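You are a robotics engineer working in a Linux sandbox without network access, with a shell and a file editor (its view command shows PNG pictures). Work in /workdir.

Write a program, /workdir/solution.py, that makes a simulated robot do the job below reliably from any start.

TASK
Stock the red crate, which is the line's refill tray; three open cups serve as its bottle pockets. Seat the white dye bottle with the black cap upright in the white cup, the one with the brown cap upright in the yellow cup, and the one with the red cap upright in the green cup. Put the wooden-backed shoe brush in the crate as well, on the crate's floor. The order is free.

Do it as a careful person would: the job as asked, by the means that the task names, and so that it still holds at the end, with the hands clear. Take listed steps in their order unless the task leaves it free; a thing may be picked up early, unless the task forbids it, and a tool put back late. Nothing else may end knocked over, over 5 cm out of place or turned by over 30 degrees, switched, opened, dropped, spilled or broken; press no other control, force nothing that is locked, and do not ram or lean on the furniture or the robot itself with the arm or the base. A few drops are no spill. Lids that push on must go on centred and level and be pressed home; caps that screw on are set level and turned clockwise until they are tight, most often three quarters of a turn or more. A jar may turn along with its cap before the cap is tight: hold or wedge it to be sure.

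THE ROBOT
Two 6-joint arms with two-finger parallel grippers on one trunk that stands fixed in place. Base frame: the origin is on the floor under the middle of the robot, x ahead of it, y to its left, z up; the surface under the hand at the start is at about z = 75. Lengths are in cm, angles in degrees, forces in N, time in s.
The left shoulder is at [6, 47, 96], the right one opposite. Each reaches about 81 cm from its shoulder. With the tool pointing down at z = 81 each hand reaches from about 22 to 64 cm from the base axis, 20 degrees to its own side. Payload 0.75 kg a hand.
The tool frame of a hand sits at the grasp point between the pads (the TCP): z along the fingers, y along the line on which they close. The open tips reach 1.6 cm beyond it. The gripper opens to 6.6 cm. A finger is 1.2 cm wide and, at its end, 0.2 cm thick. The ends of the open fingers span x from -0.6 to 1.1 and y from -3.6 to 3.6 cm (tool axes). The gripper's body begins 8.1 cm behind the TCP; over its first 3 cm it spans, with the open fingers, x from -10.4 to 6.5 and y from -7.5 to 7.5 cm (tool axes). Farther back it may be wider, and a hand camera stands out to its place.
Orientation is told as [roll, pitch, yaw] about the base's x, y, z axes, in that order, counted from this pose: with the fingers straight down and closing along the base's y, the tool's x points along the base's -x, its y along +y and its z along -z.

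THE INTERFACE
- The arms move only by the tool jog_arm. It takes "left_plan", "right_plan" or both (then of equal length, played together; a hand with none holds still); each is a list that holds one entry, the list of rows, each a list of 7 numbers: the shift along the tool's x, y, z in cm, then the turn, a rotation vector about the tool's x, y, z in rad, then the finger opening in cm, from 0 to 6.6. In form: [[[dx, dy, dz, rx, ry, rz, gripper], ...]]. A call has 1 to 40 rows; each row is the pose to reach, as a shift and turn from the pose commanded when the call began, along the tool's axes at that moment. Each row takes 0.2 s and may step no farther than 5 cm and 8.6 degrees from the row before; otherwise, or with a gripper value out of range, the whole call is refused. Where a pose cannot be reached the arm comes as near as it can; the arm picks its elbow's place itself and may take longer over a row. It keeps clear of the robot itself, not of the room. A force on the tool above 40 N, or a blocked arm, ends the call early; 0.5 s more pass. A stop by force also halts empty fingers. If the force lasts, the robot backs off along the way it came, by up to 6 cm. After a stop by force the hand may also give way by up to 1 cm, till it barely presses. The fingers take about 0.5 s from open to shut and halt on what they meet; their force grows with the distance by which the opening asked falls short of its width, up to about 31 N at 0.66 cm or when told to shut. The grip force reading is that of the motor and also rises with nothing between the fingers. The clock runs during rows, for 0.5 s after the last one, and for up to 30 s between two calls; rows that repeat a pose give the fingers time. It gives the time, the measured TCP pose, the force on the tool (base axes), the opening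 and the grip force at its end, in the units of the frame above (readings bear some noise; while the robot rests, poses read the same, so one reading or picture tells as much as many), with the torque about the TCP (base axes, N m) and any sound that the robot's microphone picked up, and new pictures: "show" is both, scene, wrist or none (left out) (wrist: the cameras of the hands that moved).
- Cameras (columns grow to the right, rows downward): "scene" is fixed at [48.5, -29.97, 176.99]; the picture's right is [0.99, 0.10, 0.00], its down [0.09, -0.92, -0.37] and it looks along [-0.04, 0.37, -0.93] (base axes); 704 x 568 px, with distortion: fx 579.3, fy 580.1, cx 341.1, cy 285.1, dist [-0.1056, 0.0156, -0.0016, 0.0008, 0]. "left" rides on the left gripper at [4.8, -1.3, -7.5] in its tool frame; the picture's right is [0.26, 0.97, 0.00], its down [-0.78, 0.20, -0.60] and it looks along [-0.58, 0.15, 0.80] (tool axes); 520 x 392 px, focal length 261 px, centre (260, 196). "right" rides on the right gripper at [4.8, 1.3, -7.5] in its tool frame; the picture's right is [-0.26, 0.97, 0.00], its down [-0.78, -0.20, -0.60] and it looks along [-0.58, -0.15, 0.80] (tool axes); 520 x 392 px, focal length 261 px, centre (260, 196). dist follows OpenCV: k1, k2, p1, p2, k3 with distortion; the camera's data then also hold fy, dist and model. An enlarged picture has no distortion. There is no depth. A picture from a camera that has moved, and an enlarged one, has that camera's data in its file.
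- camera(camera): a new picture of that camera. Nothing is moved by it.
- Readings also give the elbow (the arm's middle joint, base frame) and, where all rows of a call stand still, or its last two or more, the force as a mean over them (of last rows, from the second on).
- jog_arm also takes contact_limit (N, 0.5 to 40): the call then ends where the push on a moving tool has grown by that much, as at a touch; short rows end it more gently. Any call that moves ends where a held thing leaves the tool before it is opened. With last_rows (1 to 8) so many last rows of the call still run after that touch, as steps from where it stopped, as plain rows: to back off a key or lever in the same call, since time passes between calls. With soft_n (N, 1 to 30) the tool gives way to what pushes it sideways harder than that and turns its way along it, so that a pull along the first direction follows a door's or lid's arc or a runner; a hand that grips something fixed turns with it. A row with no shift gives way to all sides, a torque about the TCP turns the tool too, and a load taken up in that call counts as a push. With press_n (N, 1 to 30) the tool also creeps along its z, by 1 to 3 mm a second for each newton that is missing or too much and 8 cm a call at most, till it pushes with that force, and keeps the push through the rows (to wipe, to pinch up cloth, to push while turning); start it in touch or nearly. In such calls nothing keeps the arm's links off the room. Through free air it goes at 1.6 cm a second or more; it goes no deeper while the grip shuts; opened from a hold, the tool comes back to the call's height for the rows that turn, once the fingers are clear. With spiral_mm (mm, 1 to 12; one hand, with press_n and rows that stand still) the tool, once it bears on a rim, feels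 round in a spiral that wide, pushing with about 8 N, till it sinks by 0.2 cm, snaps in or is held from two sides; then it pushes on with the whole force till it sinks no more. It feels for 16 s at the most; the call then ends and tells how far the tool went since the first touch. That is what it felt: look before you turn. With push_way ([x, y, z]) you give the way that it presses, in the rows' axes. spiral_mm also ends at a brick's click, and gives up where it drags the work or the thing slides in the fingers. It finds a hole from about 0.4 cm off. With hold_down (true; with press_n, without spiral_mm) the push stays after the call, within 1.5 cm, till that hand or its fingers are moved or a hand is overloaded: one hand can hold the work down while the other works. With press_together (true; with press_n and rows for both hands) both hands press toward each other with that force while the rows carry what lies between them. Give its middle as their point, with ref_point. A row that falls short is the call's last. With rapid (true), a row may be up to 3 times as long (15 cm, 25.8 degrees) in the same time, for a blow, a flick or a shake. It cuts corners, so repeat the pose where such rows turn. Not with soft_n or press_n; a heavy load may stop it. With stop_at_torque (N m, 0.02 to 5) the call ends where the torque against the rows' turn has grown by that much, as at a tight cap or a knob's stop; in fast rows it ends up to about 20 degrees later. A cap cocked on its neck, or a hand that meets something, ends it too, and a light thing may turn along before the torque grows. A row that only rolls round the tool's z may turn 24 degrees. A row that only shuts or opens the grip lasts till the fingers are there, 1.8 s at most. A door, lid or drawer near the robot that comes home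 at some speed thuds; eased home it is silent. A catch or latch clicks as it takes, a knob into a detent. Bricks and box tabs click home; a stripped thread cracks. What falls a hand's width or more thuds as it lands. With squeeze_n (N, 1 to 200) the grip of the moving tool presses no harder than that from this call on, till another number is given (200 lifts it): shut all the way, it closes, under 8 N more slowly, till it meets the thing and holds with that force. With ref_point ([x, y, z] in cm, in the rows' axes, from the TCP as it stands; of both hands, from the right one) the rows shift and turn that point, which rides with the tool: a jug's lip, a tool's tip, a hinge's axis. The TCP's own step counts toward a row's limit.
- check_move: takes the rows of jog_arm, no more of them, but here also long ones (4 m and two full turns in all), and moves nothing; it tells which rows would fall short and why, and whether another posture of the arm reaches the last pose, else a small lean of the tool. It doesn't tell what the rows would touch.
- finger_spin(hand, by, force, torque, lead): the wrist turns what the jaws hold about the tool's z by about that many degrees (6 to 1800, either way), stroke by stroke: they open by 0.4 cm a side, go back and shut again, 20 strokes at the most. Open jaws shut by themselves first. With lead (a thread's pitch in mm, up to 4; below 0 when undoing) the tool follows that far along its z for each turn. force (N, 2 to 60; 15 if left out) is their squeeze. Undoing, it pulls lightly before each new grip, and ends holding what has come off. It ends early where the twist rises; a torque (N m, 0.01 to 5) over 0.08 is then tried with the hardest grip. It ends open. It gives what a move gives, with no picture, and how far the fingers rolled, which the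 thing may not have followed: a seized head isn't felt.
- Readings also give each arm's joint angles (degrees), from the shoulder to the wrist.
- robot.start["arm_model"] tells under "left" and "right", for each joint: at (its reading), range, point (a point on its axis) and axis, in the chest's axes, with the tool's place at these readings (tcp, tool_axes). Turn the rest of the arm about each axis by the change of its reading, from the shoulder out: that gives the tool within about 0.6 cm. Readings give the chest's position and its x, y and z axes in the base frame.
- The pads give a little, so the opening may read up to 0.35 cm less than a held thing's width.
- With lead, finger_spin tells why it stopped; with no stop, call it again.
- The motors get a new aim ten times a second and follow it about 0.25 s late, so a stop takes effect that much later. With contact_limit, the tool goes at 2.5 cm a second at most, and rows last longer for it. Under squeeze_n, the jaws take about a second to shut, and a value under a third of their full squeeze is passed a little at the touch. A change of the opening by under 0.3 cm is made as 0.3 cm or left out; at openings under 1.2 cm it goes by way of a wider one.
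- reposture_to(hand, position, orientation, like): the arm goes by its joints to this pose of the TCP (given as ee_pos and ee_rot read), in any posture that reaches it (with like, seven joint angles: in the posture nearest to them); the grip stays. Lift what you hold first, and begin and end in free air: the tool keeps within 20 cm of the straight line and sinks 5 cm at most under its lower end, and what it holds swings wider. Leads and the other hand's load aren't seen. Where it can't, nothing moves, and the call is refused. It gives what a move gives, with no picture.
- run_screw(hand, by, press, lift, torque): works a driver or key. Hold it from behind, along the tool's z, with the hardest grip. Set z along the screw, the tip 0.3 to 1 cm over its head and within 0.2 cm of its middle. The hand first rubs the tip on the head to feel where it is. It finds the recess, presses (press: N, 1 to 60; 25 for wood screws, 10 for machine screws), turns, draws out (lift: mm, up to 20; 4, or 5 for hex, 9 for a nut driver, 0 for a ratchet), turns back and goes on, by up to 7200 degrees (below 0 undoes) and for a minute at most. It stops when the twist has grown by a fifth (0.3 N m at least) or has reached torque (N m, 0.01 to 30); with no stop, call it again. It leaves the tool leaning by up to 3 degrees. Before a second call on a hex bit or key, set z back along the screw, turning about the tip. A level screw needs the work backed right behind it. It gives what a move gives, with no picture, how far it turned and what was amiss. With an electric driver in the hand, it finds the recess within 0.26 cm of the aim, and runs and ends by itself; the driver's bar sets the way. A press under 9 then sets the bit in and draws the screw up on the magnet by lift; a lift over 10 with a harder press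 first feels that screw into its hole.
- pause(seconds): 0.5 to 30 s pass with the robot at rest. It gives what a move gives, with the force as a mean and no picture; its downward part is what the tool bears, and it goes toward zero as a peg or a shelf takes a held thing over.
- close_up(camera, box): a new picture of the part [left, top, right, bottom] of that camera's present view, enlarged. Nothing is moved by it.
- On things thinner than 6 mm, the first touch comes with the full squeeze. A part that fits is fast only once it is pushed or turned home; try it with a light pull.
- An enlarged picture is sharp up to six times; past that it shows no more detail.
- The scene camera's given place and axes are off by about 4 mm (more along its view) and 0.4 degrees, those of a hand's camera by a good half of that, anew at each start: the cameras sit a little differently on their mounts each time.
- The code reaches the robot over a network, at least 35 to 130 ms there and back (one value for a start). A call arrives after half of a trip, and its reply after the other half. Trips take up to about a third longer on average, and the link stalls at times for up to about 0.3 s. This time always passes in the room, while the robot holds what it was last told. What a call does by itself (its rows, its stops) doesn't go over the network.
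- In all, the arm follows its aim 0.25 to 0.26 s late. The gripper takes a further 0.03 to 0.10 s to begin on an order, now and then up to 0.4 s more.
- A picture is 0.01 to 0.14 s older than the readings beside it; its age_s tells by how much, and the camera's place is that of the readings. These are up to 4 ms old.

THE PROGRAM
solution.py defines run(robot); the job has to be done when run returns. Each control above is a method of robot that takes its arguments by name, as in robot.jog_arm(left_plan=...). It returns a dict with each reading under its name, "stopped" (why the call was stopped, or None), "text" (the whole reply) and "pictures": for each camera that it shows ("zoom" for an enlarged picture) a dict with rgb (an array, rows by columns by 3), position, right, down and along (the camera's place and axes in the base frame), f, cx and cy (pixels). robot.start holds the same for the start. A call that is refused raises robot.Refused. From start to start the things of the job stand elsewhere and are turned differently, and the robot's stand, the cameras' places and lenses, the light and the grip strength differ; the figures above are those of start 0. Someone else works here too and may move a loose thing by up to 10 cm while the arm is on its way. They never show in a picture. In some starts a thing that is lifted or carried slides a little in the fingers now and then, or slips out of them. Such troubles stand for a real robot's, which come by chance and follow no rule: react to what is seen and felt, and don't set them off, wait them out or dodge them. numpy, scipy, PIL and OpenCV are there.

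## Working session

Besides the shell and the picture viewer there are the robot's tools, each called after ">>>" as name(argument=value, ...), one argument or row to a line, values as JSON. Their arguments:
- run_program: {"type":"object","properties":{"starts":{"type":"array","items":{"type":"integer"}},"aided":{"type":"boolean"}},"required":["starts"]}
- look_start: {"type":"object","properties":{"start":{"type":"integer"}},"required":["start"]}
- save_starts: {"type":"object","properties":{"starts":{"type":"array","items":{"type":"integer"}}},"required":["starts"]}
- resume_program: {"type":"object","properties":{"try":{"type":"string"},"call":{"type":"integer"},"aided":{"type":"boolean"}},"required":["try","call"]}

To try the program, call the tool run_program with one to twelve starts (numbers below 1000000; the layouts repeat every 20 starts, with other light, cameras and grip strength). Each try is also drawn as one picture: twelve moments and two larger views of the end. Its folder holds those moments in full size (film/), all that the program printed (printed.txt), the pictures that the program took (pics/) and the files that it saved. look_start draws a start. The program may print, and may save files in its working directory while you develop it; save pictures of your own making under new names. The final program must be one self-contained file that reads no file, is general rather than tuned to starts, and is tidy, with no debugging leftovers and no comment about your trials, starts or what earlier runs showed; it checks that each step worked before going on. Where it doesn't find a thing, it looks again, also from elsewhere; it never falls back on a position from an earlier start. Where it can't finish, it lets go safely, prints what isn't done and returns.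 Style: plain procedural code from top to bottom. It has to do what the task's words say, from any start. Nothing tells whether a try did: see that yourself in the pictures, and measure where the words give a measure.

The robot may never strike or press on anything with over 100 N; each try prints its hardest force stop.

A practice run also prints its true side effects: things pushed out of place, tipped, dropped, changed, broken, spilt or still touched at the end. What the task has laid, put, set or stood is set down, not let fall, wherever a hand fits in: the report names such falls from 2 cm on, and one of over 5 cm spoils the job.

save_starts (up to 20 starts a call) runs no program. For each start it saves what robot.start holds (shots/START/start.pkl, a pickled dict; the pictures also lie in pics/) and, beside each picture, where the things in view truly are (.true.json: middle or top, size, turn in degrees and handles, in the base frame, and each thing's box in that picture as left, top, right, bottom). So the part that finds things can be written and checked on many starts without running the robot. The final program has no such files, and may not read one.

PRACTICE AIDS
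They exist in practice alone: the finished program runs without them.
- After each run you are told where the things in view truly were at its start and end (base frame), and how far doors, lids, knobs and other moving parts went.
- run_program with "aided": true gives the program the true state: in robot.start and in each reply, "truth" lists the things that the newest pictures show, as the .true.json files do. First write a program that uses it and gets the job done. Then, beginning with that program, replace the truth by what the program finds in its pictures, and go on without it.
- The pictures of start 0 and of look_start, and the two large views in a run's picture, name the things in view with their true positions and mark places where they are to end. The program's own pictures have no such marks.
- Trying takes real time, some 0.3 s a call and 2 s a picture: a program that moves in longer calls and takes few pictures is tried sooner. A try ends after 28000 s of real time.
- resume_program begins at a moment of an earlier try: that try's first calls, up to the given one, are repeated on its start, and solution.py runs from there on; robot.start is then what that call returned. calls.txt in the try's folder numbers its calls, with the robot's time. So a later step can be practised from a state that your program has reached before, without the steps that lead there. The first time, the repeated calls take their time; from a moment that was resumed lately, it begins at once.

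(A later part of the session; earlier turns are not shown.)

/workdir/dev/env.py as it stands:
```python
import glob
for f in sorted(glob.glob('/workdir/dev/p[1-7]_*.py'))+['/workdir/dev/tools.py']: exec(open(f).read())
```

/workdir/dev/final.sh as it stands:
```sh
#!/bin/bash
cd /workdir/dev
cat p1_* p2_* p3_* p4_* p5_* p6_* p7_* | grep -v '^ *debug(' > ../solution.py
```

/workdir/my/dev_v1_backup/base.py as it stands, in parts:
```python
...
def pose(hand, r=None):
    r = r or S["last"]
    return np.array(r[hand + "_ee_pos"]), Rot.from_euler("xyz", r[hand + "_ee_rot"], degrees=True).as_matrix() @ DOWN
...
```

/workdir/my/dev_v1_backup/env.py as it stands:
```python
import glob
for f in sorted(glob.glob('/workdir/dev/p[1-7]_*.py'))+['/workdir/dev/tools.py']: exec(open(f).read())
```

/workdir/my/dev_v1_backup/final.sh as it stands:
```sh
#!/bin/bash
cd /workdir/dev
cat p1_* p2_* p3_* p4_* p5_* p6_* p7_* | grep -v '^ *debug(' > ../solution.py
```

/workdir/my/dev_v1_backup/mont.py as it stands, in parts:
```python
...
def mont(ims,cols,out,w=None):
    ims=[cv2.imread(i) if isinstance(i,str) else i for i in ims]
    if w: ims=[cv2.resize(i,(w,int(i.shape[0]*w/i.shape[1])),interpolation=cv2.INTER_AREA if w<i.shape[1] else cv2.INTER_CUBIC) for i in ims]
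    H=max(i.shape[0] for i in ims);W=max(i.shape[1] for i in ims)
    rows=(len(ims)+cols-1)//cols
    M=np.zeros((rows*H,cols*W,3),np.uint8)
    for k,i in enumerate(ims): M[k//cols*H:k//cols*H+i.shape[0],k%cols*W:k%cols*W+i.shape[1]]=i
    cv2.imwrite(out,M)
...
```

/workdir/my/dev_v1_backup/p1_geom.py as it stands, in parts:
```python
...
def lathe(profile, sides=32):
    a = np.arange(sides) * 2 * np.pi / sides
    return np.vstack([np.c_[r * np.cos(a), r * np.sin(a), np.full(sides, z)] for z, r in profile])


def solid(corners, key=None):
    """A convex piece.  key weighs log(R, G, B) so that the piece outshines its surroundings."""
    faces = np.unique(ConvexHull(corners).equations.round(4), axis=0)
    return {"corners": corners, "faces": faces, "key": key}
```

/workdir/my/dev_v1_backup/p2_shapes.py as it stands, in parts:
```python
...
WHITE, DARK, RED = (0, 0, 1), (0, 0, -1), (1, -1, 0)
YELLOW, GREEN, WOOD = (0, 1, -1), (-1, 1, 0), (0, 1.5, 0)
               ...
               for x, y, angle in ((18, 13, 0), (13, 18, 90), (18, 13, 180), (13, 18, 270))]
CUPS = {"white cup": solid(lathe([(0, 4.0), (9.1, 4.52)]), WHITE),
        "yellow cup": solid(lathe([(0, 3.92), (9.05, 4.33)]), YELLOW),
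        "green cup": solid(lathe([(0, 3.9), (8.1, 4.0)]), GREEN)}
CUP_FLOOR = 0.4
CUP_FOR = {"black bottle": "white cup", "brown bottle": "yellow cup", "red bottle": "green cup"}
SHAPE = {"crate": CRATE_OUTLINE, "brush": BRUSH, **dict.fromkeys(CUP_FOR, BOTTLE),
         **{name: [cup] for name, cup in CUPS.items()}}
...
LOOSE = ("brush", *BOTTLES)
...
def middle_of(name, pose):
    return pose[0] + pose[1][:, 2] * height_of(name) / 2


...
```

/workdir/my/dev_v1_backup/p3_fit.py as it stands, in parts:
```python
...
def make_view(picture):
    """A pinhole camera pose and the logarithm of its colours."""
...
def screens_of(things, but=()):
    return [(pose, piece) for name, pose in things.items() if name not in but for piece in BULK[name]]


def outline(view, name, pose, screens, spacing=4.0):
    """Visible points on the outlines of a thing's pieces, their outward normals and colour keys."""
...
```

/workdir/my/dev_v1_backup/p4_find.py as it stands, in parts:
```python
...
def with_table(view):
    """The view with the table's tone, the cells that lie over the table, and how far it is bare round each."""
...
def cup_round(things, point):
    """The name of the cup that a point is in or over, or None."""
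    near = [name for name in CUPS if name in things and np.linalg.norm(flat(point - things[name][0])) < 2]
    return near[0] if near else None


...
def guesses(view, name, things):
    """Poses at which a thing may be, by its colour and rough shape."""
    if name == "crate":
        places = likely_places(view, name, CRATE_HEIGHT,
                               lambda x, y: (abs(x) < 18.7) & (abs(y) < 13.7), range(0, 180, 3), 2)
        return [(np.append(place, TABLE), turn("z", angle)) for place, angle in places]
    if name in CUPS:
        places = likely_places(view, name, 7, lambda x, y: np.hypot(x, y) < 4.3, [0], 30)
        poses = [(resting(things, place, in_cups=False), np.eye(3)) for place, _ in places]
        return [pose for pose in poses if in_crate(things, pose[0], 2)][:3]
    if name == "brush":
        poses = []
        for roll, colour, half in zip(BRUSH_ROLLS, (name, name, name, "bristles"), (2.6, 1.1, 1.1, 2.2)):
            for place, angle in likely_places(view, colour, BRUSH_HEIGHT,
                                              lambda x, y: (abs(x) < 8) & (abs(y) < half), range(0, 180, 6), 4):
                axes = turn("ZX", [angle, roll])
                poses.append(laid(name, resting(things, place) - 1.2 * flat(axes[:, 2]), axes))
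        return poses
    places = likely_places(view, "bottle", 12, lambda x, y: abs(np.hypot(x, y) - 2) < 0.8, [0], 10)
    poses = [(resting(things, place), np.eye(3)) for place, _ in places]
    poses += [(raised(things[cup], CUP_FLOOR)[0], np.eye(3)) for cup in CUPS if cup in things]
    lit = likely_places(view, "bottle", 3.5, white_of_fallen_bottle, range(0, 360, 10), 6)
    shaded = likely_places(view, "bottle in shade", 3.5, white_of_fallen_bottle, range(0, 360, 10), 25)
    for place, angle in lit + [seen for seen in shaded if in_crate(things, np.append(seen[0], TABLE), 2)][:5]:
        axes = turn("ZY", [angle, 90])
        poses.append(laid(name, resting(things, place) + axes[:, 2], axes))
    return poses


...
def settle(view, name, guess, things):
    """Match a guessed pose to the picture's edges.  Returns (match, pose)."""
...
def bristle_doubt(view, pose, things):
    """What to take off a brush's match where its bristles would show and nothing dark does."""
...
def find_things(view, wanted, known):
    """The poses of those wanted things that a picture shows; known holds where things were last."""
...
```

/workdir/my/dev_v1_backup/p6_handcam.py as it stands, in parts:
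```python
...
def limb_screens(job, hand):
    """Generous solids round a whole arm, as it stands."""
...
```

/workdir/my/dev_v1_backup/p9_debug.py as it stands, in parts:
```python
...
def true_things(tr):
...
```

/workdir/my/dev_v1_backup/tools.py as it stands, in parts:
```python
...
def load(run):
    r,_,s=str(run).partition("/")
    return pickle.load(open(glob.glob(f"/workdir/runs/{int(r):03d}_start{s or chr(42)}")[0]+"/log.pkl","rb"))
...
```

View /workdir/my/v.png

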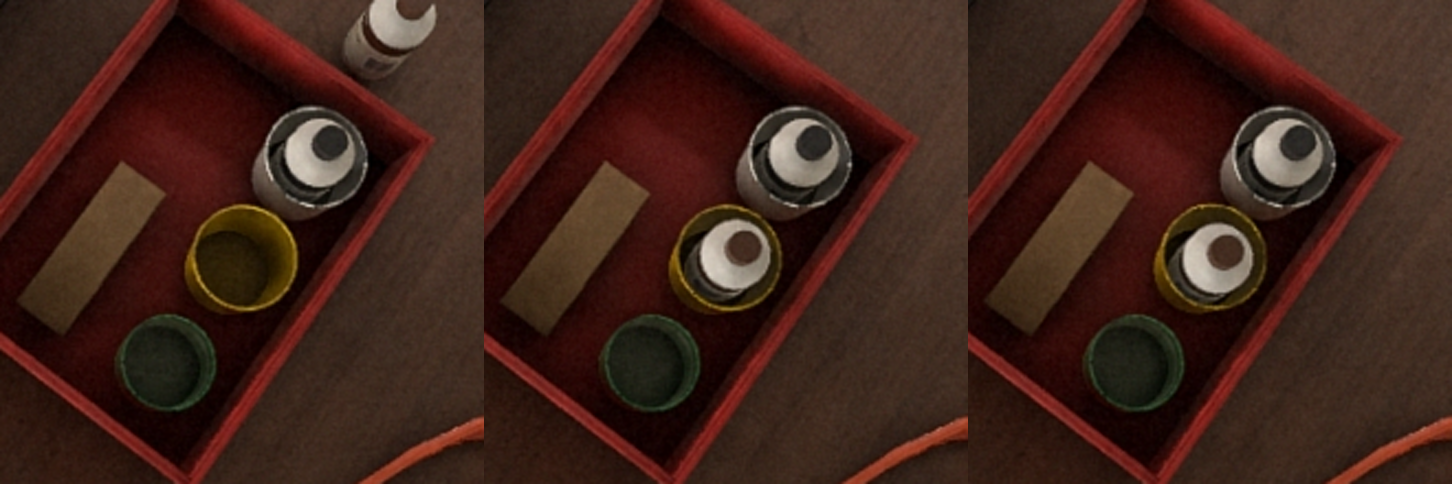

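```bash
cd /workdir; cat dev/cratemove.py | head -50; cat > my/cupbug.py <<'E'
exec(open('/workdir/dev/env.py').read())
D=load('31/72')
known=[v for v in D['views'] if v['n']==93][0]['things']
view=with_table(make_view(D['calls'][98][2]['pictures']['scene']))
print({k:v[0].round(1).tolist() for k,v in known.items()})
things={n:p for n,p in known.items() if n not in LOOSE}
for name in CUPS:
    for g in guesses(view,name,things)+[known[name]]:
        m,p=settle(view,name,g,known)
        print(name,g[0].round(1),p[0].round(1),round(m,2),len(outline(view,name,p,screens_of(known,but=[name]))[0]))
E
python3 my/cupbug.py
```

```text
exec(open('dev/env.py').read())
for run in sys.argv[1:]:
    D=load(run); r,s=run.split('/'); last=None; ev=[]
    for k,c in enumerate(D['calls']):
        for t in c[2].get('truth') or []:
            if t['name']=='reject crate':
                v=np.array([*t['centre'][:2],t['yaw']/4])
                if last is None or np.abs(v-last).max()>0.35:
                    if last is not None: ev.append((k,f"   CRATE moved {(v-last)[:2].round(1)}"))
                    last=v
    ev+=[(int(l.split()[0]),l[:130].rstrip()) for l in open(f'runs/{int(r):03d}_start{s}/out.txt') if re.search('PUSH|plan .* (hinge|body)|STOP|SHORT|lifted.*tilt [1-9][0-9]|MISS',l)]
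    print('==',run); [print(k,l) for k,l in sorted(ev)]
{'crate': [44.6, 3.5, 75.0], 'white cup': [50.6, 14.7, 75.4], 'yellow cup': [50.8, 3.3, 75.4], 'green cup': [50.7, -7.3, 75.4], 'red bottle': [33.8, -22.1, 75.0], 'black bottle': [50.5, 14.4, 75.8], 'brown bottle': [50.9, 2.8, 75.9], 'brush': [39.7, -2.4, 75.4]}
white cup [51.2 15.6 75.4] [50.7 14.6 75.4] 0.95 41
white cup [51.2  4.4 75.4] [50.7  3.8 75.4] 0.96 28
white cup [50.6 14.7 75.4] [50.7 14.6 75.4] 0.95 41
yellow cup [50.8  3.3 75.4] [50.9  3.8 75.4] 0.9 39
green cup [50.8 -7.2 75.4] [50.7 -7.1 75.4] 1.0 35
green cup [50.7 -7.3 75.4] [50.7 -7.1 75.4] 1.0 35
```

```bash
cd /workdir; grep -n "def find_things" -A 24 dev/p4_find.py; python3 - <<'E'
p='/workdir/dev/p2_shapes.py'; s=open(p).read()
old='''CUPS = {"white cup": solid(lathe([(0, 4.0), (9.1, 4.52)]), WHITE),
        "yellow cup": solid(lathe([(0, 3.92), (9.05, 4.33)]), YELLOW),
        "green cup": solid(lathe([(0, 3.9), (8.1, 4.0)]), GREEN)}
'''
new='''CUPS = {"yellow cup": solid(lathe([(0, 3.92), (9.05, 4.33)]), YELLOW),
        "green cup": solid(lathe([(0, 3.9), (8.1, 4.0)]), GREEN),
        "white cup": solid(lathe([(0, 4.0), (9.1, 4.52)]), WHITE)}
'''
assert s.count(old)==1; open(p,'w').write(s.replace(old,new))
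p='/workdir/dev/p4_find.py'; s=open(p).read()
old='''            if name == "brush":
                fits = [(match - bristle_doubt(view, pose, things), pose) for match, pose in fits]
'''
new='''            if name in CUPS:
                # Any cup with a bottle in it looks white, so the white one is sought last and elsewhere.
                placed = {cup: pose for cup, pose in things.items() if cup in found or cup not in wanted}
                fits = [(match, pose) for match, pose in fits if not cup_round(placed, pose[0])]
            if name == "brush":
                fits = [(match - bristle_doubt(view, pose, things), pose) for match, pose in fits]
'''
assert s.count(old)==1; open(p,'w').write(s.replace(old,new))
E
cat > my/regress.py <<'E'
exec(open('/workdir/dev/env.py').read())
from multiprocessing import Pool
cv2.setNumThreads(1)
def one(d):
    D=pickle.load(open(d+'/log.pkl','rb')); out=[]; count=0
    ns=sorted({int(l.split()[0]) for l in open(d+'/out.txt') if 'found crate' in l})
    known={}; T={}
    for n in ns:
        c=D['calls'][n]
        if c[1].get('camera')!='scene' or not c[2].get('truth'): continue
        T.update(true_things(c[2]['truth'])); now=true_things(c[2]['truth'])
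        view=make_view(c[2]['pictures']['scene'])
        last=[x[2] for x in D['calls'][:n+1] if 'left_elbow' in x[2]][-1]; job={'reading':last}
        view['screens']=limb_screens(job,'left')+limb_screens(job,'right')
        view=with_table(view)
        for label,kn in (('carried',known),('fresh',{})):
            if label=='fresh' and not known: continue
            f=find_things(view,list(SHAPE),kn); count+=1
            if label=='carried': keep=f
            for name in SHAPE:
                if name not in T: continue
                if name not in f: out.append(f'{d[-11:]} {n} {label} {name} not found'); continue
                e=np.linalg.norm(middle_of(name,f[name])-middle_of(name,T[name]))
                if e>3: out.append(f'{d[-11:]} {n} {label} {name} off {e:.1f}'+('' if name in now else ' (old truth)'))
        known={**known,**keep}
    return count,out
ds=[d for r in sys.argv[1:] for d in sorted(glob.glob(f'/workdir/runs/{int(r):03d}_start*')) if os.path.exists(d+'/log.pkl')]
with Pool(min(os.cpu_count(),6)) as p: res=p.map(one,ds,1)
print('surveys',sum(c for c,_ in res)); [print(l) for _,o in res for l in o]
E
nproc; OMP_NUM_THREADS=1 timeout 560 python3 my/regress.py 29 31
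```

```text
226:def find_things(view, wanted, known):
227-    """The poses of those wanted things that a picture shows; known holds where things were last."""
228-    things = {name: pose for name, pose in known.items() if name not in wanted or name not in LOOSE}
229-    found = {}
230-    for name in ("crate", *CUPS, "brush"):
231-        if name == "brush" and set(wanted) & set(CUP_FOR):
232-            found.update(find_bottles(view, [n for n in BOTTLES if n in wanted], known, things))
233-            things.update(found)
234-        if name in wanted:
235-            poses = guesses(view, name, things) + ([known[name]] if name in known else [])
236-            others = {**known, **things} if name in CUPS else things
237-            fits = [settle(view, name, pose, others) for pose in poses]
238-            if name == "brush":
239-                fits = [(match - bristle_doubt(view, pose, things), pose) for match, pose in fits]
240-            match, pose = max(fits, key=lambda seen: seen[0], default=(0, None))
241-            debug("found", name, round(match, 2), pose=(name, pose) if pose else None)
242-            if match > 0.5:
243-                found[name] = things[name] = pose
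244-    return found
2
surveys 156
029_start41 100 fresh yellow cup not found
029_start41 131 fresh yellow cup not found
029_start48 128 fresh green cup not found
029_start54 94 fresh yellow cup not found
029_start54 127 fresh yellow cup not found
029_start54 127 fresh green cup not found
029_start56 164 fresh yellow cup not found
029_start56 195 fresh yellow cup not found
029_start56 195 fresh green cup not found
031_start62 88 fresh yellow cup not found
031_start62 119 fresh yellow cup not found
031_start63 96 carried yellow cup not found
031_start63 96 fresh yellow cup not found
031_start63 127 fresh yellow cup not found
031_start64 125 fresh yellow cup not found
031_start64 125 fresh green cup not found
031_start66 125 fresh yellow cup not found
031_start66 125 fresh green cup not found
031_start70 180 fresh green cup not found
031_start71 96 fresh yellow cup not found
031_start71 127 fresh yellow cup not found
031_start71 127 fresh green cup not found
031_start72 98 fresh yellow cup not found
031_start72 129 fresh yellow cup not found
031_start72 160 fresh yellow cup not found
031_start72 160 fresh green cup not found
031_start73 100 fresh yellow cup not found
031_start73 133 fresh yellow cup not found
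031_start73 133 fresh green cup not found
031_start75 98 fresh yellow cup not found
031_start75 129 fresh yellow cup not found
031_start75 129 fresh green cup not found
031_start76 102 fresh yellow cup not found
031_start76 131 fresh yellow cup not found
031_start76 131 fresh green cup not found
031_start77 127 fresh green cup not found
031_start78 114 fresh yellow cup not found
031_start78 143 fresh yellow cup not found
031_start78 143 fresh green cup not found
```

```bash
cd /workdir; python3 - <<'E'
p='/workdir/dev/p4_find.py'; s=open(p).read()
old='''            if name in CUPS:
                # Any cup with a bottle in it looks white, so the white one is sought last and elsewhere.
                placed = {cup: pose for cup, pose in things.items() if cup in found or cup not in wanted}
                fits = [(match, pose) for match, pose in fits if not cup_round(placed, pose[0])]
'''
new='''            if name == "white cup":
                # Any cup with a bottle in it looks white, so this one is sought last and apart from the others.
                fits = [(match, pose) for match, pose in fits if cup_round(things, pose[0]) in (None, name)]
'''
assert s.count(old)==1; open(p,'w').write(s.replace(old,new))
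E
sed -i "s/(('carried',known),('fresh',{}))/(('carried',known),)/" my/regress.py
OMP_NUM_THREADS=1 timeout 570 python3 my/regress.py 14 19 29 31
```

```text
surveys 91
031_start63 96 carried yellow cup not found
```

```bash
cd /workdir; bash dev/final.sh; cp solution.py my/final_v2.py; md5sum solution.py; diff my/final_v1.py solution.py; grep -nE "debug|pickle|open\(|truth|print\(" solution.py; awk 'length>120' solution.py | wc -l; python3 -m pyflakes solution.py 2>/dev/null; python3 -c "import solution; print('imports')"; rm -rf __pycache__
```

```text
c20a7b22edfe0c2675cfd844101b423a  solution.py
107,109c107,109
< CUPS = {"white cup": solid(lathe([(0, 4.0), (9.1, 4.52)]), WHITE),
<         "yellow cup": solid(lathe([(0, 3.92), (9.05, 4.33)]), YELLOW),
<         "green cup": solid(lathe([(0, 3.9), (8.1, 4.0)]), GREEN)}
---
> CUPS = {"yellow cup": solid(lathe([(0, 3.92), (9.05, 4.33)]), YELLOW),
>         "green cup": solid(lathe([(0, 3.9), (8.1, 4.0)]), GREEN),
>         "white cup": solid(lathe([(0, 4.0), (9.1, 4.52)]), WHITE)}
589a590,592
>             if name == "white cup":
>                 # Any cup with a bottle in it looks white, so this one is sought last and apart from the others.
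>                 fits = [(match, pose) for match, pose in fits if cup_round(things, pose[0]) in (None, name)]
1322c1325,1327
<         if height < 0.35 or (wanted < 0 and height < 1.0):
---
>         # One camera can overrate the height, so a thing that stops sinking just above its place is down too.
>         stuck = height < 2.8 and before - height < (before - wanted) / 2
>         if height < 0.35 or (wanted < 0 and (height < 1.0 or stuck)):
1416,1417c1421,1422
<     for name in set(LOOSE) & set(found) & set(known):
<         if np.linalg.norm(handle(name, found[name]) - handle(name, known[name])) > 3:
---
>     for name in set(LOOSE) & set(found) & set(job["surveyed"]):
>         if np.linalg.norm(handle(name, found[name]) - handle(name, job["surveyed"][name])) > 3:
1418a1424
>     job["surveyed"].update(found)
1437c1443
<            "set down": set(), "tries": dict.fromkeys(LOOSE, 0), "misses": dict.fromkeys(LOOSE, 0)}
---
>            "surveyed": {}, "set down": set(), "tries": dict.fromkeys(LOOSE, 0), "misses": dict.fromkeys(LOOSE, 0)}
1461:        print(f"Not done: the {name} is not in the {CUP_FOR.get(name, 'crate')}"
1464:        print("Done: the three bottles stand in their cups and the brush lies in the crate.")
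0
imports
```

>>> run_program(
  starts=[80,85,87,88,89,92,93,94,96,99,103,106],
  aided=false,
)

```text
start 80: the program ran to its end; ended at 216 s after 128 calls; force stops 0; side effects: none; picture: runs/032_start80/film.png
truly, at the start (base frame, cm): black dye bottle middle [46.0, 31.0, 82.4], turned -90.0 degrees; mix cup top [60.0, 16.0, 75.8], turned -90.0 degrees; brown dye bottle middle [59.0, 31.0, 82.4], turned -90.0 degrees; mixed cup top [60.0, 5.0, 75.8], turned -90.0 degrees; red dye bottle middle [43.0, -21.0, 82.4], turned -90.0 degrees; dirty cup top [60.0, -6.0, 75.8], turned -90.0 degrees; shoe brush middle [60.0, -22.0, 76.9], turned 0.0 degrees; reject crate middle [54.0, 5.0, 80.0], turned -90.0 degrees; black dye bottle cap middle [46.0, 31.0, 89.2], turned -90.0 degrees; brown dye bottle cap middle [59.0, 31.0, 89.2], turned -90.0 degrees; red dye bottle cap middle [43.0, -21.0, 89.2], turned -90.0 degrees; mixing cup middle [60.0, 16.0, 79.9], turned -90.0 degrees; batch cup middle [60.0, 5.0, 79.9], turned -90.0 degrees; used glue cup middle [60.0, -6.0, 79.4], turned -90.0 degrees
truly, at the end (base frame, cm): black dye bottle middle [60.6, 16.4, 83.2], turned -99.0 degrees; brown dye bottle middle [60.8, 5.4, 83.2], turned -111.0 degrees; red dye bottle middle [60.3, -6.1, 83.2], turned -87.0 degrees; dirty cup top [60.0, -6.0, 75.8], turned -90.0 degrees; shoe brush middle [49.2, -3.5, 77.3], turned 89.0 degrees; reject crate middle [54.0, 5.0, 80.0], turned -90.0 degrees; outsole middle [50.4, -48.0, 78.6], turned -86.0 degrees; outsole middle [50.4, -47.0, 77.3], turned -90.0 degrees
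Done: the three bottles stand in their cups and the brush lies in the crate.

start 85: the program ran to its end; ended at 220 s after 127 calls; force stops 0; side effects: none; picture: runs/032_start85/film.png
truly, at the start (base frame, cm): black dye bottle middle [36.0, 36.0, 82.4], turned -90.0 degrees; mix cup top [50.0, 21.0, 75.8], turned -90.0 degrees; brown dye bottle middle [49.0, 36.0, 82.4], turned -90.0 degrees; mixed cup top [50.0, 10.0, 75.8], turned -90.0 degrees; red dye bottle middle [33.0, -16.0, 82.4], turned -90.0 degrees; dirty cup top [50.0, -1.0, 75.8], turned -90.0 degrees; shoe brush middle [50.0, -17.0, 76.9], turned 0.0 degrees; reject crate middle [44.0, 10.0, 80.0], turned -90.0 degrees; red dye bottle cap middle [33.0, -16.0, 89.2], turned -90.0 degrees; black dye bottle cap middle [36.0, 36.0, 89.2], turned -90.0 degrees; brown dye bottle cap middle [49.0, 36.0, 89.2], turned -90.0 degrees; used glue cup middle [50.0, -1.0, 79.4], turned -90.0 degrees; mixing cup middle [50.0, 21.0, 79.9], turned -90.0 degrees; batch cup middle [50.0, 10.0, 79.9], turned -90.0 degrees
truly, at the end (base frame, cm): black dye bottle middle [49.9, 20.8, 83.2], turned -100.0 degrees; mix cup top [50.0, 21.0, 75.8], turned -90.0 degrees; brown dye bottle middle [50.2, 10.3, 83.2], turned -114.0 degrees; red dye bottle middle [49.7, -0.7, 83.2], turned -90.0 degrees; dirty cup top [50.0, -1.0, 75.8], turned -90.0 degrees; shoe brush middle [38.6, 1.7, 77.3], turned 91.0 degrees; reject crate middle [44.0, 10.0, 80.0], turned -90.0 degrees; outsole middle [40.4, -43.0, 78.6], turned -86.0 degrees; outsole middle [40.4, -42.0, 77.3], turned -90.0 degrees; pattern board middle [46.0, -46.0, 75.8], turned -88.0 degrees; outsole middle [52.3, -45.9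, 78.6], turned -79.0 degrees; outsole middle [52.4, -45.0, 77.3], turned -82.0 degrees
Done: the three bottles stand in their cups and the brush lies in the crate.

start 87: the program ran to its end; ended at 225 s after 131 calls; force stops 0; side effects: none; picture: runs/032_start87/film.png
truly, at the start (base frame, cm): black dye bottle middle [41.0, 21.0, 82.4], turned -90.0 degrees; mix cup top [55.0, 6.0, 75.8], turned -90.0 degrees; brown dye bottle middle [54.0, 21.0, 82.4], turned -90.0 degrees; mixed cup top [55.0, -5.0, 75.8], turned -90.0 degrees; red dye bottle middle [38.0, -31.0, 82.4], turned -90.0 degrees; dirty cup top [55.0, -16.0, 75.8], turned -90.0 degrees; shoe brush middle [55.0, -32.0, 76.9], turned 0.0 degrees; reject crate middle [49.0, -5.0, 80.0], turned -90.0 degrees; black dye bottle cap middle [41.0, 21.0, 89.2], turned -90.0 degrees; red dye bottle cap middle [38.0, -31.0, 89.2], turned -90.0 degrees; brown dye bottle cap middle [54.0, 21.0, 89.2], turned -90.0 degrees; mixing cup middle [55.0, 6.0, 79.9], turned -90.0 degrees; used glue cup middle [55.0, -16.0, 79.4], turned -90.0 degrees; batch cup middle [55.0, -5.0, 79.9], turned -90.0 degrees
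truly, at the end (base frame, cm): black dye bottle middle [55.5, 6.3, 83.2], turned -92.0 degrees; mix cup top [55.0, 6.0, 75.8], turned -90.0 degrees; brown dye bottle middle [55.6, -4.6, 83.2], turned -107.0 degrees; red dye bottle middle [55.5, -15.7, 83.2], turned -86.0 degrees; dirty cup top [55.0, -16.0, 75.8], turned -90.0 degrees; shoe brush middle [44.0, -11.3, 77.3], turned -89.0 degrees; reject crate middle [49.0, -5.0, 80.0], turned -90.0 degrees; outsole middle [45.4, -58.0, 78.6], turned -86.0 degrees; outsole middle [45.4, -57.0, 77.3], turned -90.0 degrees; pattern board middle [51.0, -61.0, 75.8], turned -88.0 degrees
Done: the three bottles stand in their cups and the brush lies in the crate.

start 88: the program ran to its end; ended at 226 s after 125 calls; force stops 0; side effects: none; picture: runs/032_start88/film.png
truly, at the start (base frame, cm): black dye bottle middle [36.0, 21.0, 82.4], turned -90.0 degrees; mix cup top [50.0, 6.0, 75.8], turned -90.0 degrees; brown dye bottle middle [49.0, 21.0, 82.4], turned -90.0 degrees; mixed cup top [50.0, -5.0, 75.8], turned -90.0 degrees; red dye bottle middle [33.0, -31.0, 82.4], turned -90.0 degrees; dirty cup top [50.0, -16.0, 75.8], turned -90.0 degrees; shoe brush middle [50.0, -32.0, 76.9], turned 0.0 degrees; reject crate middle [44.0, -5.0, 80.0], turned -90.0 degrees; red dye bottle cap middle [33.0, -31.0, 89.2], turned -90.0 degrees; black dye bottle cap middle [36.0, 21.0, 89.2], turned -90.0 degrees; brown dye bottle cap middle [49.0, 21.0, 89.2], turned -90.0 degrees; used glue cup middle [50.0, -16.0, 79.4], turned -90.0 degrees; mixing cup middle [50.0, 6.0, 79.9], turned -90.0 degrees; batch cup middle [50.0, -5.0, 79.9], turned -90.0 degrees
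truly, at the end (base frame, cm): black dye bottle middle [50.3, 5.7, 83.2], turned -94.0 degrees; mix cup top [50.0, 6.0, 75.8], turned -90.0 degrees; brown dye bottle middle [50.3, -4.9, 83.2], turned -107.0 degrees; red dye bottle middle [50.2, -16.1, 83.2], turned -82.0 degrees; dirty cup top [50.0, -16.0, 75.8], turned -90.0 degrees; shoe brush middle [38.8, -10.6, 77.3], turned 89.0 degrees; reject crate middle [44.0, -5.0, 80.0], turned -90.0 degrees; outsole middle [40.3, -58.0, 78.6], turned -86.0 degrees; outsole middle [40.3, -57.0, 77.3], turned -90.0 degrees; pattern board middle [46.0, -61.0, 75.8], turned -88.0 degrees; outsole middle [52.3, -60.9, 78.6], turned -79.0 degrees; outsole middle [52.3, -60.0, 77.3], turned -82.0 degrees
Done: the three bottles stand in their cups and the brush lies in the crate.

start 89: the program ran to its end; ended at 362 s after 201 calls; force stops 0; side effects: none; picture: runs/032_start89/film.png
truly, at the start (base frame, cm): black dye bottle middle [36.0, 41.0, 82.4], turned -90.0 degrees; mix cup top [50.0, 26.0, 75.8], turned -90.0 degrees; brown dye bottle middle [49.0, 41.0, 82.4], turned -90.0 degrees; mixed cup top [50.0, 15.0, 75.8], turned -90.0 degrees; red dye bottle middle [33.0, -11.0, 82.4], turned -90.0 degrees; dirty cup top [50.0, 4.0, 75.8], turned -90.0 degrees; shoe brush middle [50.0, -12.0, 76.9], turned 0.0 degrees; reject crate middle [44.0, 15.0, 80.0], turned -90.0 degrees; red dye bottle cap middle [33.0, -11.0, 89.2], turned -90.0 degrees; black dye bottle cap middle [36.0, 41.0, 89.2], turned -90.0 degrees; used glue cup middle [50.0, 4.0, 79.4], turned -90.0 degrees; brown dye bottle cap middle [49.0, 41.0, 89.2], turned -90.0 degrees; batch cup middle [50.0, 15.0, 79.9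], turned -90.0 degrees; mixing cup middle [50.0, 26.0, 79.9], turned -90.0 degrees
truly, at the end (base frame, cm): black dye bottle middle [50.3, 25.9, 83.2], turned -104.0 degrees; brown dye bottle middle [50.9, 15.0, 83.2], turned -119.0 degrees; red dye bottle middle [50.3, 4.0, 83.2], turned -99.0 degrees; dirty cup top [50.0, 4.0, 75.8], turned -90.0 degrees; shoe brush middle [40.2, 7.1, 77.3], turned 89.0 degrees; reject crate middle [44.0, 15.0, 80.0], turned -90.0 degrees; outsole middle [40.3, -38.0, 78.6], turned -86.0 degrees; outsole middle [40.3, -37.0, 77.3], turned -90.0 degrees; pattern board middle [46.0, -41.0, 75.8], turned -88.0 degrees; black dye bottle cap middle [50.3, 25.9, 89.9], turned -104.0 degrees; outsole middle [52.3, -40.9, 78.6], turned -79.0 degrees
Done: the three bottles stand in their cups and the brush lies in the crate.

start 92: the program ran to its end; ended at 226 s after 125 calls; force stops 0; side effects: none; picture: runs/032_start92/film.png
truly, at the start (base frame, cm): black dye bottle middle [36.0, 31.0, 82.4], turned -90.0 degrees; mix cup top [50.0, 16.0, 75.8], turned -90.0 degrees; brown dye bottle middle [49.0, 31.0, 82.4], turned -90.0 degrees; mixed cup top [50.0, 5.0, 75.8], turned -90.0 degrees; red dye bottle middle [33.0, -21.0, 82.4], turned -90.0 degrees; dirty cup top [50.0, -6.0, 75.8], turned -90.0 degrees; shoe brush middle [50.0, -22.0, 76.9], turned 0.0 degrees; reject crate middle [44.0, 5.0, 80.0], turned -90.0 degrees; red dye bottle cap middle [33.0, -21.0, 89.2], turned -90.0 degrees; black dye bottle cap middle [36.0, 31.0, 89.2], turned -90.0 degrees; brown dye bottle cap middle [49.0, 31.0, 89.2], turned -90.0 degrees; used glue cup middle [50.0, -6.0, 79.4], turned -90.0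 degrees; batch cup middle [50.0, 5.0, 79.9], turned -90.0 degrees; mixing cup middle [50.0, 16.0, 79.9], turned -90.0 degrees; outsole middle [40.3, -47.0, 77.3], turned -90.0 degrees; outsole middle [40.3, -48.0, 78.6], turned -86.0 degrees
truly, at the end (base frame, cm): black dye bottle middle [49.8, 15.7, 83.2], turned -98.0 degrees; brown dye bottle middle [49.9, 5.0, 83.2], turned -116.0 degrees; mixed cup top [50.0, 5.0, 75.8], turned -90.0 degrees; red dye bottle middle [50.3, -5.6, 83.2], turned -89.0 degrees; dirty cup top [50.0, -6.0, 75.8], turned -90.0 degrees; shoe brush middle [38.9, -1.5, 77.3], turned 88.0 degrees; reject crate middle [44.0, 5.0, 80.0], turned -90.0 degrees; outsole middle [40.3, -48.0, 78.6], turned -86.0 degrees; outsole middle [40.3, -47.0, 77.3], turned -90.0 degrees; pattern board middle [46.0, -51.0, 75.8], turned -88.0 degrees; outsole middle [52.3, -50.9, 78.6], turned -79.0 degrees; outsole middle [52.3, -50.0, 77.3], turned -82.0 degrees
Done: the three bottles stand in their cups and the brush lies in the crate.

start 93: the program ran to its end; ended at 217 s after 127 calls; force stops 0; side effects: none; picture: runs/032_start93/film.png
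truly, at the start (base frame, cm): black dye bottle middle [41.0, 41.0, 82.4], turned -90.0 degrees; mix cup top [55.0, 26.0, 75.8], turned -90.0 degrees; brown dye bottle middle [54.0, 41.0, 82.4], turned -90.0 degrees; mixed cup top [55.0, 15.0, 75.8], turned -90.0 degrees; red dye bottle middle [38.0, -11.0, 82.4], turned -90.0 degrees; dirty cup top [55.0, 4.0, 75.8], turned -90.0 degrees; shoe brush middle [55.0, -12.0, 76.9], turned 0.0 degrees; reject crate middle [49.0, 15.0, 80.0], turned -90.0 degrees; red dye bottle cap middle [38.0, -11.0, 89.2], turned -90.0 degrees; black dye bottle cap middle [41.0, 41.0, 89.2], turned -90.0 degrees; brown dye bottle cap middle [54.0, 41.0, 89.2], turned -90.0 degrees; used glue cup middle [55.0, 4.0, 79.4], turned -90.0 degrees; batch cup middle [55.0, 15.0, 79.9], turned -90.0 degrees; mixing cup middle [55.0, 26.0, 79.9], turned -90.0 degrees
truly, at the end (base frame, cm): black dye bottle middle [55.0, 25.9, 83.2], turned -105.0 degrees; brown dye bottle middle [55.1, 15.1, 83.2], turned -117.0 degrees; red dye bottle middle [55.4, 3.5, 83.2], turned -89.0 degrees; dirty cup top [55.0, 4.0, 75.8], turned -90.0 degrees; shoe brush middle [42.4, 6.9, 77.3], turned 94.0 degrees; reject crate middle [49.0, 15.0, 80.0], turned -90.0 degrees; outsole middle [45.3, -38.0, 78.6], turned -86.0 degrees; outsole middle [45.3, -37.0, 77.3], turned -90.0 degrees
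Done: the three bottles stand in their cups and the brush lies in the crate.

start 94: the program ran to its end; ended at 250 s after 152 calls; force stops 0; side effects: none; picture: runs/032_start94/film.png
truly, at the start (base frame, cm): black dye bottle middle [41.0, 41.0, 82.4], turned -90.0 degrees; mix cup top [55.0, 26.0, 75.8], turned -90.0 degrees; brown dye bottle middle [54.0, 41.0, 82.4], turned -90.0 degrees; mixed cup top [55.0, 15.0, 75.8], turned -90.0 degrees; red dye bottle middle [38.0, -11.0, 82.4], turned -90.0 degrees; dirty cup top [55.0, 4.0, 75.8], turned -90.0 degrees; shoe brush middle [55.0, -12.0, 76.9], turned 0.0 degrees; reject crate middle [49.0, 15.0, 80.0], turned -90.0 degrees; red dye bottle cap middle [38.0, -11.0, 89.2], turned -90.0 degrees; black dye bottle cap middle [41.0, 41.0, 89.2], turned -90.0 degrees; used glue cup middle [55.0, 4.0, 79.4], turned -90.0 degrees; brown dye bottle cap middle [54.0, 41.0, 89.2], turned -90.0 degrees; batch cup middle [55.0, 15.0, 79.9], turned -90.0 degrees; mixing cup middle [55.0, 26.0, 79.9], turned -90.0 degrees
truly, at the end (base frame, cm): black dye bottle middle [55.1, 26.1, 83.2], turned -104.0 degrees; brown dye bottle middle [55.3, 14.8, 83.2], turned -114.0 degrees; red dye bottle middle [55.0, 4.0, 83.2], turned -92.0 degrees; dirty cup top [54.9, 3.9, 75.8], turned -90.0 degrees; shoe brush middle [42.9, 6.8, 77.3], turned 89.0 degrees; reject crate middle [48.9, 15.0, 80.0], turned -90.0 degrees; outsole middle [45.3, -38.0, 78.6], turned -86.0 degrees; outsole middle [45.3, -37.0, 77.3], turned -90.0 degrees
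Done: the three bottles stand in their cups and the brush lies in the crate.

start 96: the program ran to its end; ended at 217 s after 137 calls; force stops 0; side effects: none; picture: runs/032_start96/film.png
truly, at the start (base frame, cm): black dye bottle middle [46.0, 36.0, 82.4], turned -90.0 degrees; mix cup top [60.0, 21.0, 75.8], turned -90.0 degrees; brown dye bottle middle [59.0, 36.0, 82.4], turned -90.0 degrees; mixed cup top [60.0, 10.0, 75.8], turned -90.0 degrees; red dye bottle middle [43.0, -16.0, 82.4], turned -90.0 degrees; dirty cup top [60.0, -1.0, 75.8], turned -90.0 degrees; shoe brush middle [60.0, -17.0, 76.9], turned 0.0 degrees; reject crate middle [54.0, 10.0, 80.0], turned -90.0 degrees; red dye bottle cap middle [43.0, -16.0, 89.2], turned -90.0 degrees; black dye bottle cap middle [46.0, 36.0, 89.2], turned -90.0 degrees; used glue cup middle [60.0, -1.0, 79.4], turned -90.0 degrees; brown dye bottle cap middle [59.0, 36.0, 89.2], turned -90.0 degrees; batch cup middle [60.0, 10.0, 79.9], turned -90.0 degrees; mixing cup middle [60.0, 21.0, 79.9], turned -90.0 degrees; outsole middle [50.4, -43.0, 78.6], turned -86.0 degrees; outsole middle [50.4, -42.0, 77.3], turned -90.0 degrees
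truly, at the end (base frame, cm): black dye bottle middle [60.2, 21.3, 83.2], turned -102.0 degrees; mix cup top [60.0, 21.0, 75.8], turned -90.0 degrees; brown dye bottle middle [60.5, 10.2, 83.2], turned -112.0 degrees; red dye bottle middle [63.3, 1.4, 83.2], turned -92.0 degrees; shoe brush middle [50.0, 2.0, 77.3], turned 84.0 degrees; reject crate middle [54.0, 10.0, 80.0], turned -90.0 degrees; outsole middle [50.4, -43.0, 78.6], turned -86.0 degrees; outsole middle [50.4, -42.0, 77.3], turned -90.0 degrees
Done: the three bottles stand in their cups and the brush lies in the crate.

start 99: the program ran to its end; ended at 455 s after 233 calls; force stops 0; side effects: none; picture: runs/032_start99/film.png
truly, at the start (base frame, cm): black dye bottle middle [41.0, 31.0, 82.4], turned -90.0 degrees; mix cup top [55.0, 16.0, 75.8], turned -90.0 degrees; brown dye bottle middle [54.0, 31.0, 82.4], turned -90.0 degrees; mixed cup top [55.0, 5.0, 75.8], turned -90.0 degrees; red dye bottle middle [38.0, -21.0, 82.4], turned -90.0 degrees; dirty cup top [55.0, -6.0, 75.8], turned -90.0 degrees; shoe brush middle [55.0, -22.0, 76.9], turned 0.0 degrees; reject crate middle [49.0, 5.0, 80.0], turned -90.0 degrees; red dye bottle cap middle [38.0, -21.0, 89.2], turned -90.0 degrees; black dye bottle cap middle [41.0, 31.0, 89.2], turned -90.0 degrees; brown dye bottle cap middle [54.0, 31.0, 89.2], turned -90.0 degrees; used glue cup middle [55.0, -6.0, 79.4], turned -90.0 degrees; batch cup middle [55.0, 5.0, 79.9], turned -90.0 degrees; mixing cup middle [55.0, 16.0, 79.9], turned -90.0 degrees
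truly, at the end (base frame, cm): black dye bottle middle [55.1, 16.3, 83.2], turned -48.0 degrees; mix cup top [55.0, 16.0, 75.8], turned -90.0 degrees; brown dye bottle middle [55.6, 5.3, 83.2], turned -117.0 degrees; red dye bottle middle [55.8, -6.2, 83.2], turned -90.0 degrees; dirty cup top [55.1, -6.0, 75.8], turned -90.0 degrees; shoe brush middle [43.9, -3.2, 77.3], turned 91.0 degrees; reject crate middle [49.0, 5.0, 80.0], turned -90.0 degrees; outsole middle [45.4, -48.0, 78.6], turned -86.0 degrees; outsole middle [45.4, -47.0, 77.3], turned -90.0 degrees; pattern board middle [51.0, -51.0, 75.8], turned -88.0 degrees
Done: the three bottles stand in their cups and the brush lies in the crate.

start 103: the program ran to its end; ended at 304 s after 172 calls; force stops 0; side effects: none; picture: runs/032_start103/film.png
truly, at the start (base frame, cm): black dye bottle middle [36.0, 31.0, 82.4], turned -90.0 degrees; mix cup top [50.0, 16.0, 75.8], turned -90.0 degrees; brown dye bottle middle [49.0, 31.0, 82.4], turned -90.0 degrees; mixed cup top [50.0, 5.0, 75.8], turned -90.0 degrees; red dye bottle middle [33.0, -21.0, 82.4], turned -90.0 degrees; dirty cup top [50.0, -6.0, 75.8], turned -90.0 degrees; shoe brush middle [50.0, -22.0, 76.9], turned 0.0 degrees; reject crate middle [44.0, 5.0, 80.0], turned -90.0 degrees; red dye bottle cap middle [33.0, -21.0, 89.2], turned -90.0 degrees; black dye bottle cap middle [36.0, 31.0, 89.2], turned -90.0 degrees; brown dye bottle cap middle [49.0, 31.0, 89.2], turned -90.0 degrees; used glue cup middle [50.0, -6.0, 79.4], turned -90.0 degrees; batch cup middle [50.0, 5.0, 79.9], turned -90.0 degrees; mixing cup middle [50.0, 16.0, 79.9], turned -90.0 degrees
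truly, at the end (base frame, cm): black dye bottle middle [49.8, 16.3, 83.2], turned -100.0 degrees; brown dye bottle middle [50.4, 4.9, 83.2], turned -113.0 degrees; red dye bottle middle [50.1, -6.1, 83.2], turned -94.0 degrees; dirty cup top [50.0, -6.0, 75.8], turned -90.0 degrees; shoe brush middle [39.1, -1.0, 77.3], turned 90.0 degrees; reject crate middle [44.0, 5.0, 80.0], turned -90.0 degrees; outsole middle [40.4, -48.0, 78.6], turned -86.0 degrees; outsole middle [40.4, -47.0, 77.3], turned -90.0 degrees; pattern board middle [46.0, -51.0, 75.8], turned -88.0 degrees; outsole middle [52.3, -50.9, 78.6], turned -79.0 degrees; outsole middle [52.4, -50.0, 77.3], turned -82.0 degrees
Done: the three bottles stand in their cups and the brush lies in the crate.

start 106: the program ran to its end; ended at 246 s after 138 calls; force stops 0; side effects: none; picture: runs/032_start106/film.png
truly, at the start (base frame, cm): black dye bottle middle [46.0, 31.0, 82.4], turned -90.0 degrees; mix cup top [60.0, 16.0, 75.8], turned -90.0 degrees; brown dye bottle middle [59.0, 31.0, 82.4], turned -90.0 degrees; mixed cup top [60.0, 5.0, 75.8], turned -90.0 degrees; red dye bottle middle [43.0, -21.0, 82.4], turned -90.0 degrees; dirty cup top [60.0, -6.0, 75.8], turned -90.0 degrees; shoe brush middle [60.0, -22.0, 76.9], turned 0.0 degrees; reject crate middle [54.0, 5.0, 80.0], turned -90.0 degrees; red dye bottle cap middle [43.0, -21.0, 89.2], turned -90.0 degrees; black dye bottle cap middle [46.0, 31.0, 89.2], turned -90.0 degrees; brown dye bottle cap middle [59.0, 31.0, 89.2], turned -90.0 degrees; used glue cup middle [60.0, -6.0, 79.4], turned -90.0 degrees; mixing cup middle [60.0, 16.0, 79.9], turned -90.0 degrees; batch cup middle [60.0, 5.0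, 79.9], turned -90.0 degrees
truly, at the end (base frame, cm): black dye bottle middle [60.0, 15.8, 83.2], turned -98.0 degrees; mix cup top [60.0, 16.0, 75.8], turned -90.0 degrees; brown dye bottle middle [60.4, 4.9, 83.2], turned -110.0 degrees; red dye bottle middle [60.2, -5.8, 83.2], turned -86.0 degrees; dirty cup top [60.0, -6.0, 75.8], turned -90.0 degrees; shoe brush middle [49.2, -3.3, 77.3], turned 91.0 degrees; reject crate middle [54.0, 5.0, 80.0], turned -90.0 degrees; outsole middle [50.4, -48.0, 78.6], turned -86.0 degrees; outsole middle [50.4, -47.0, 77.3], turned -90.0 degrees
Done: the three bottles stand in their cups and the brush lies in the crate.
```

View /workdir/runs/032_start96/film.png

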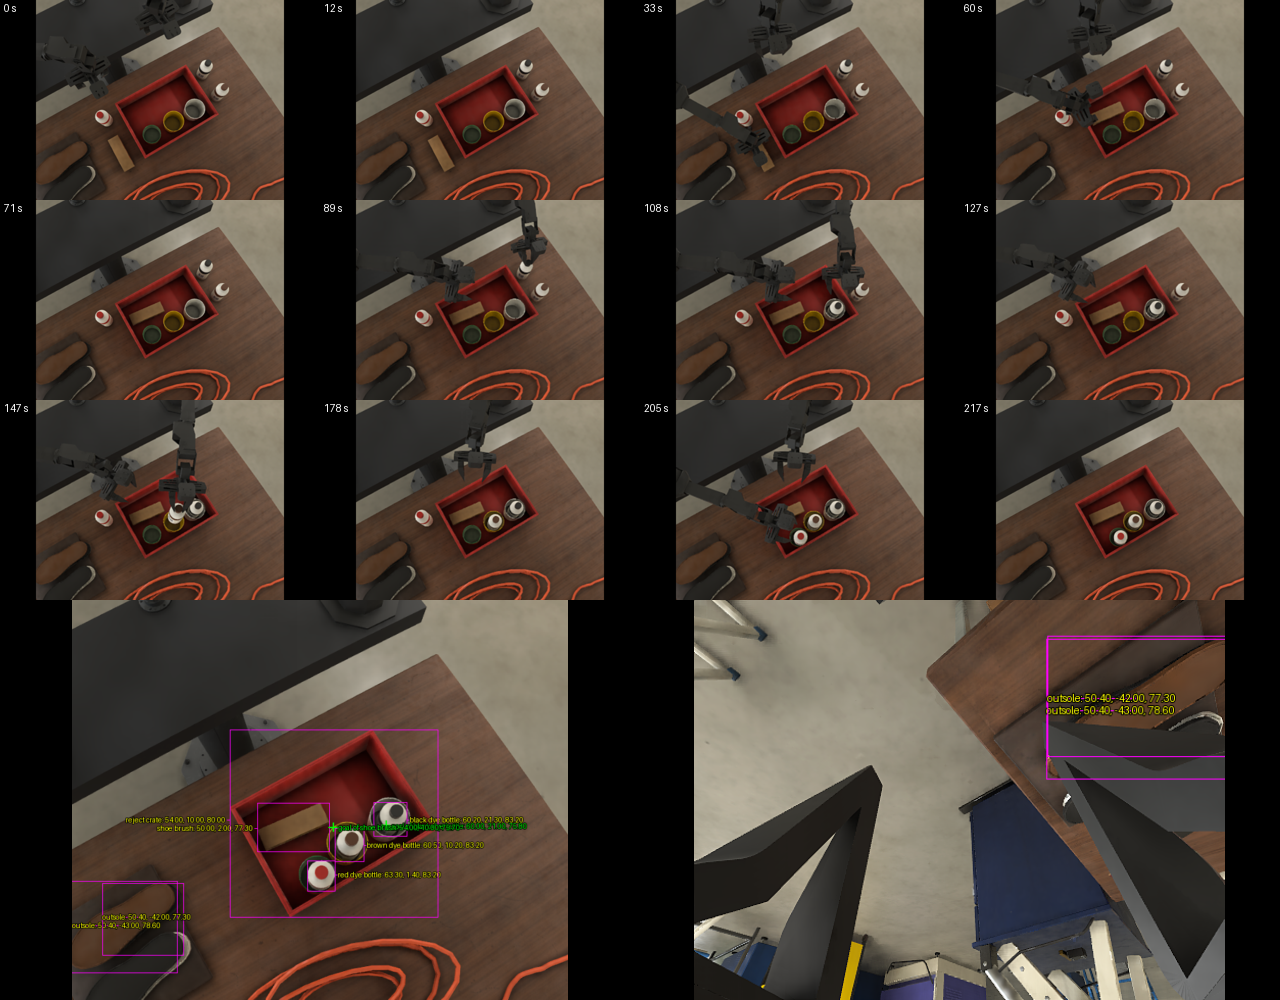

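```bash
cd /workdir/runs/032_start96; ls pics | grep png | tr '\n' ' ' | fold -w 220; echo; awk '{printf "%s:%s:%s ", $1,$2,substr($4,1,3)}' calls.txt | fold -w 220 | tail -4
```

```text
000_left.png 000_right.png 000_scene.png 005_scene.png 009_left.png 011_scene.png 013_right.png 015_right.png 018_right.png 020_right.png 022_right.png 024_right.png 028_right.png 031_left.png 033_left.png 035_left.png 0
37_left.png 040_left.png 042_left.png 050_scene.png 054_right.png 056_scene.png 058_left.png 060_left.png 062_left.png 066_left.png 069_right.png 071_right.png 073_right.png 075_right.png 078_right.png 080_right.png 087_
scene.png 091_right.png 093_scene.png 095_left.png 097_left.png 099_left.png 101_left.png 105_left.png 108_right.png 110_right.png 112_right.png 114_right.png 116_right.png 119_right.png 125_scene.png 129_left.png 131_sc
ene.png 133_right.png 135_right.png 137_right.png 139_right.png 141_right.png 145_right.png 147_left.png 149_left.png 151_left.png 153_left.png 155_left.png 162_scene.png 
126.8:cam 75:130.4:jog 76:130.4:cam 77:132.0:jog 78:132.1:cam 79:133.7:jog 80:133.8:cam 81:135.0:jog 82:135.1:cam 83:136.1:jog 84:136.1:cam 85:137.8:jog 86:140.9:jog 87:141.0:cam 88:146.9:jog 89:147.0:cam 90:148.6:jog 91
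:148.7:cam 92:149.9:jog 93:149.9:cam 94:151.0:jog 95:151.0:cam 96:152.5:jog 97:152.5:cam 98:154.9:jog 99:155.0:cam 100:156.6:jog 101:158.6:jog 102:163.4:jog 103:168.6:jog 104:168.6:cam 105:172.1:che 106:177.7:jog 107:177
.7:cam 108:182.2:jog 109:182.3:cam 110:183.8:jog 111:183.9:cam 112:185.3:jog 113:185.4:cam 114:186.6:jog 115:186.6:cam 116:187.7:jog 117:187.7:cam 118:188.8:jog 119:188.8:cam 120:190.2:jog 121:193.4:jog 122:193.4:cam 123
:196.8:jog 124:196.9:cam 125:198.5:jog 126:198.6:cam 127:199.8:jog 128:199.8:cam 129:201.5:jog 130:201.5:cam 131:203.3:jog 132:203.4:cam 133:204.6:jog 134:206.6:jog 135:212.0:jog 136:216.8:jog 137:216.8:cam 
```

```bash
cd /workdir/runs/032_start96/pics; python3 - <<'E'
import sys,cv2,json,numpy as np
sys.path.insert(0,'/workdir/dev'); from mont import mont
def crop(f,c,r,s):
    im=cv2.imread(f); im=im[max(c[1]-r,0):c[1]+r,max(c[0]-r,0):c[0]+r]
    im=cv2.resize(im,(380,380),interpolation=cv2.INTER_CUBIC); im=(255*(im/255)**0.7).astype(np.uint8); cv2.putText(im,f[:3],(3,14),0,0.5,(0,255,255),1); return im
j=json.load(open('162_scene.json')); print(j)
def px(f,p):
    j=json.load(open(f.replace('png','json'))); d=np.array(p)-j['position']; z=d@j['along']
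    return int(d@j['right']/z*j['f']+j['cx']),int(d@j['down']/z*j['f']+j['cy'])
ims=[crop(f,px(f,[60,1,83]),r,1) for f,r in [('131_scene.png',70),('147_left.png',90),('149_left.png',90),('151_left.png',90),('153_left.png',90),('155_left.png',90),('162_scene.png',70)]]
mont(ims,4,'/workdir/my/v.png')
E
```

```text
{'position': [69.65, -4.91, 178.34], 'right': [0.5036, 0.8639, 0.0], 'down': [0.8347, -0.4865, -0.258], 'along': [-0.2229, 0.1299, -0.9661], 'f': 627.4, 'cx': 341.1, 'cy': 285.1, 'fy': 628.3, 'dist': [-0.1056, 0.0156, -0.0016, 0.0008, 0], 'model': 'radial', 'age_s': 0.036}
```

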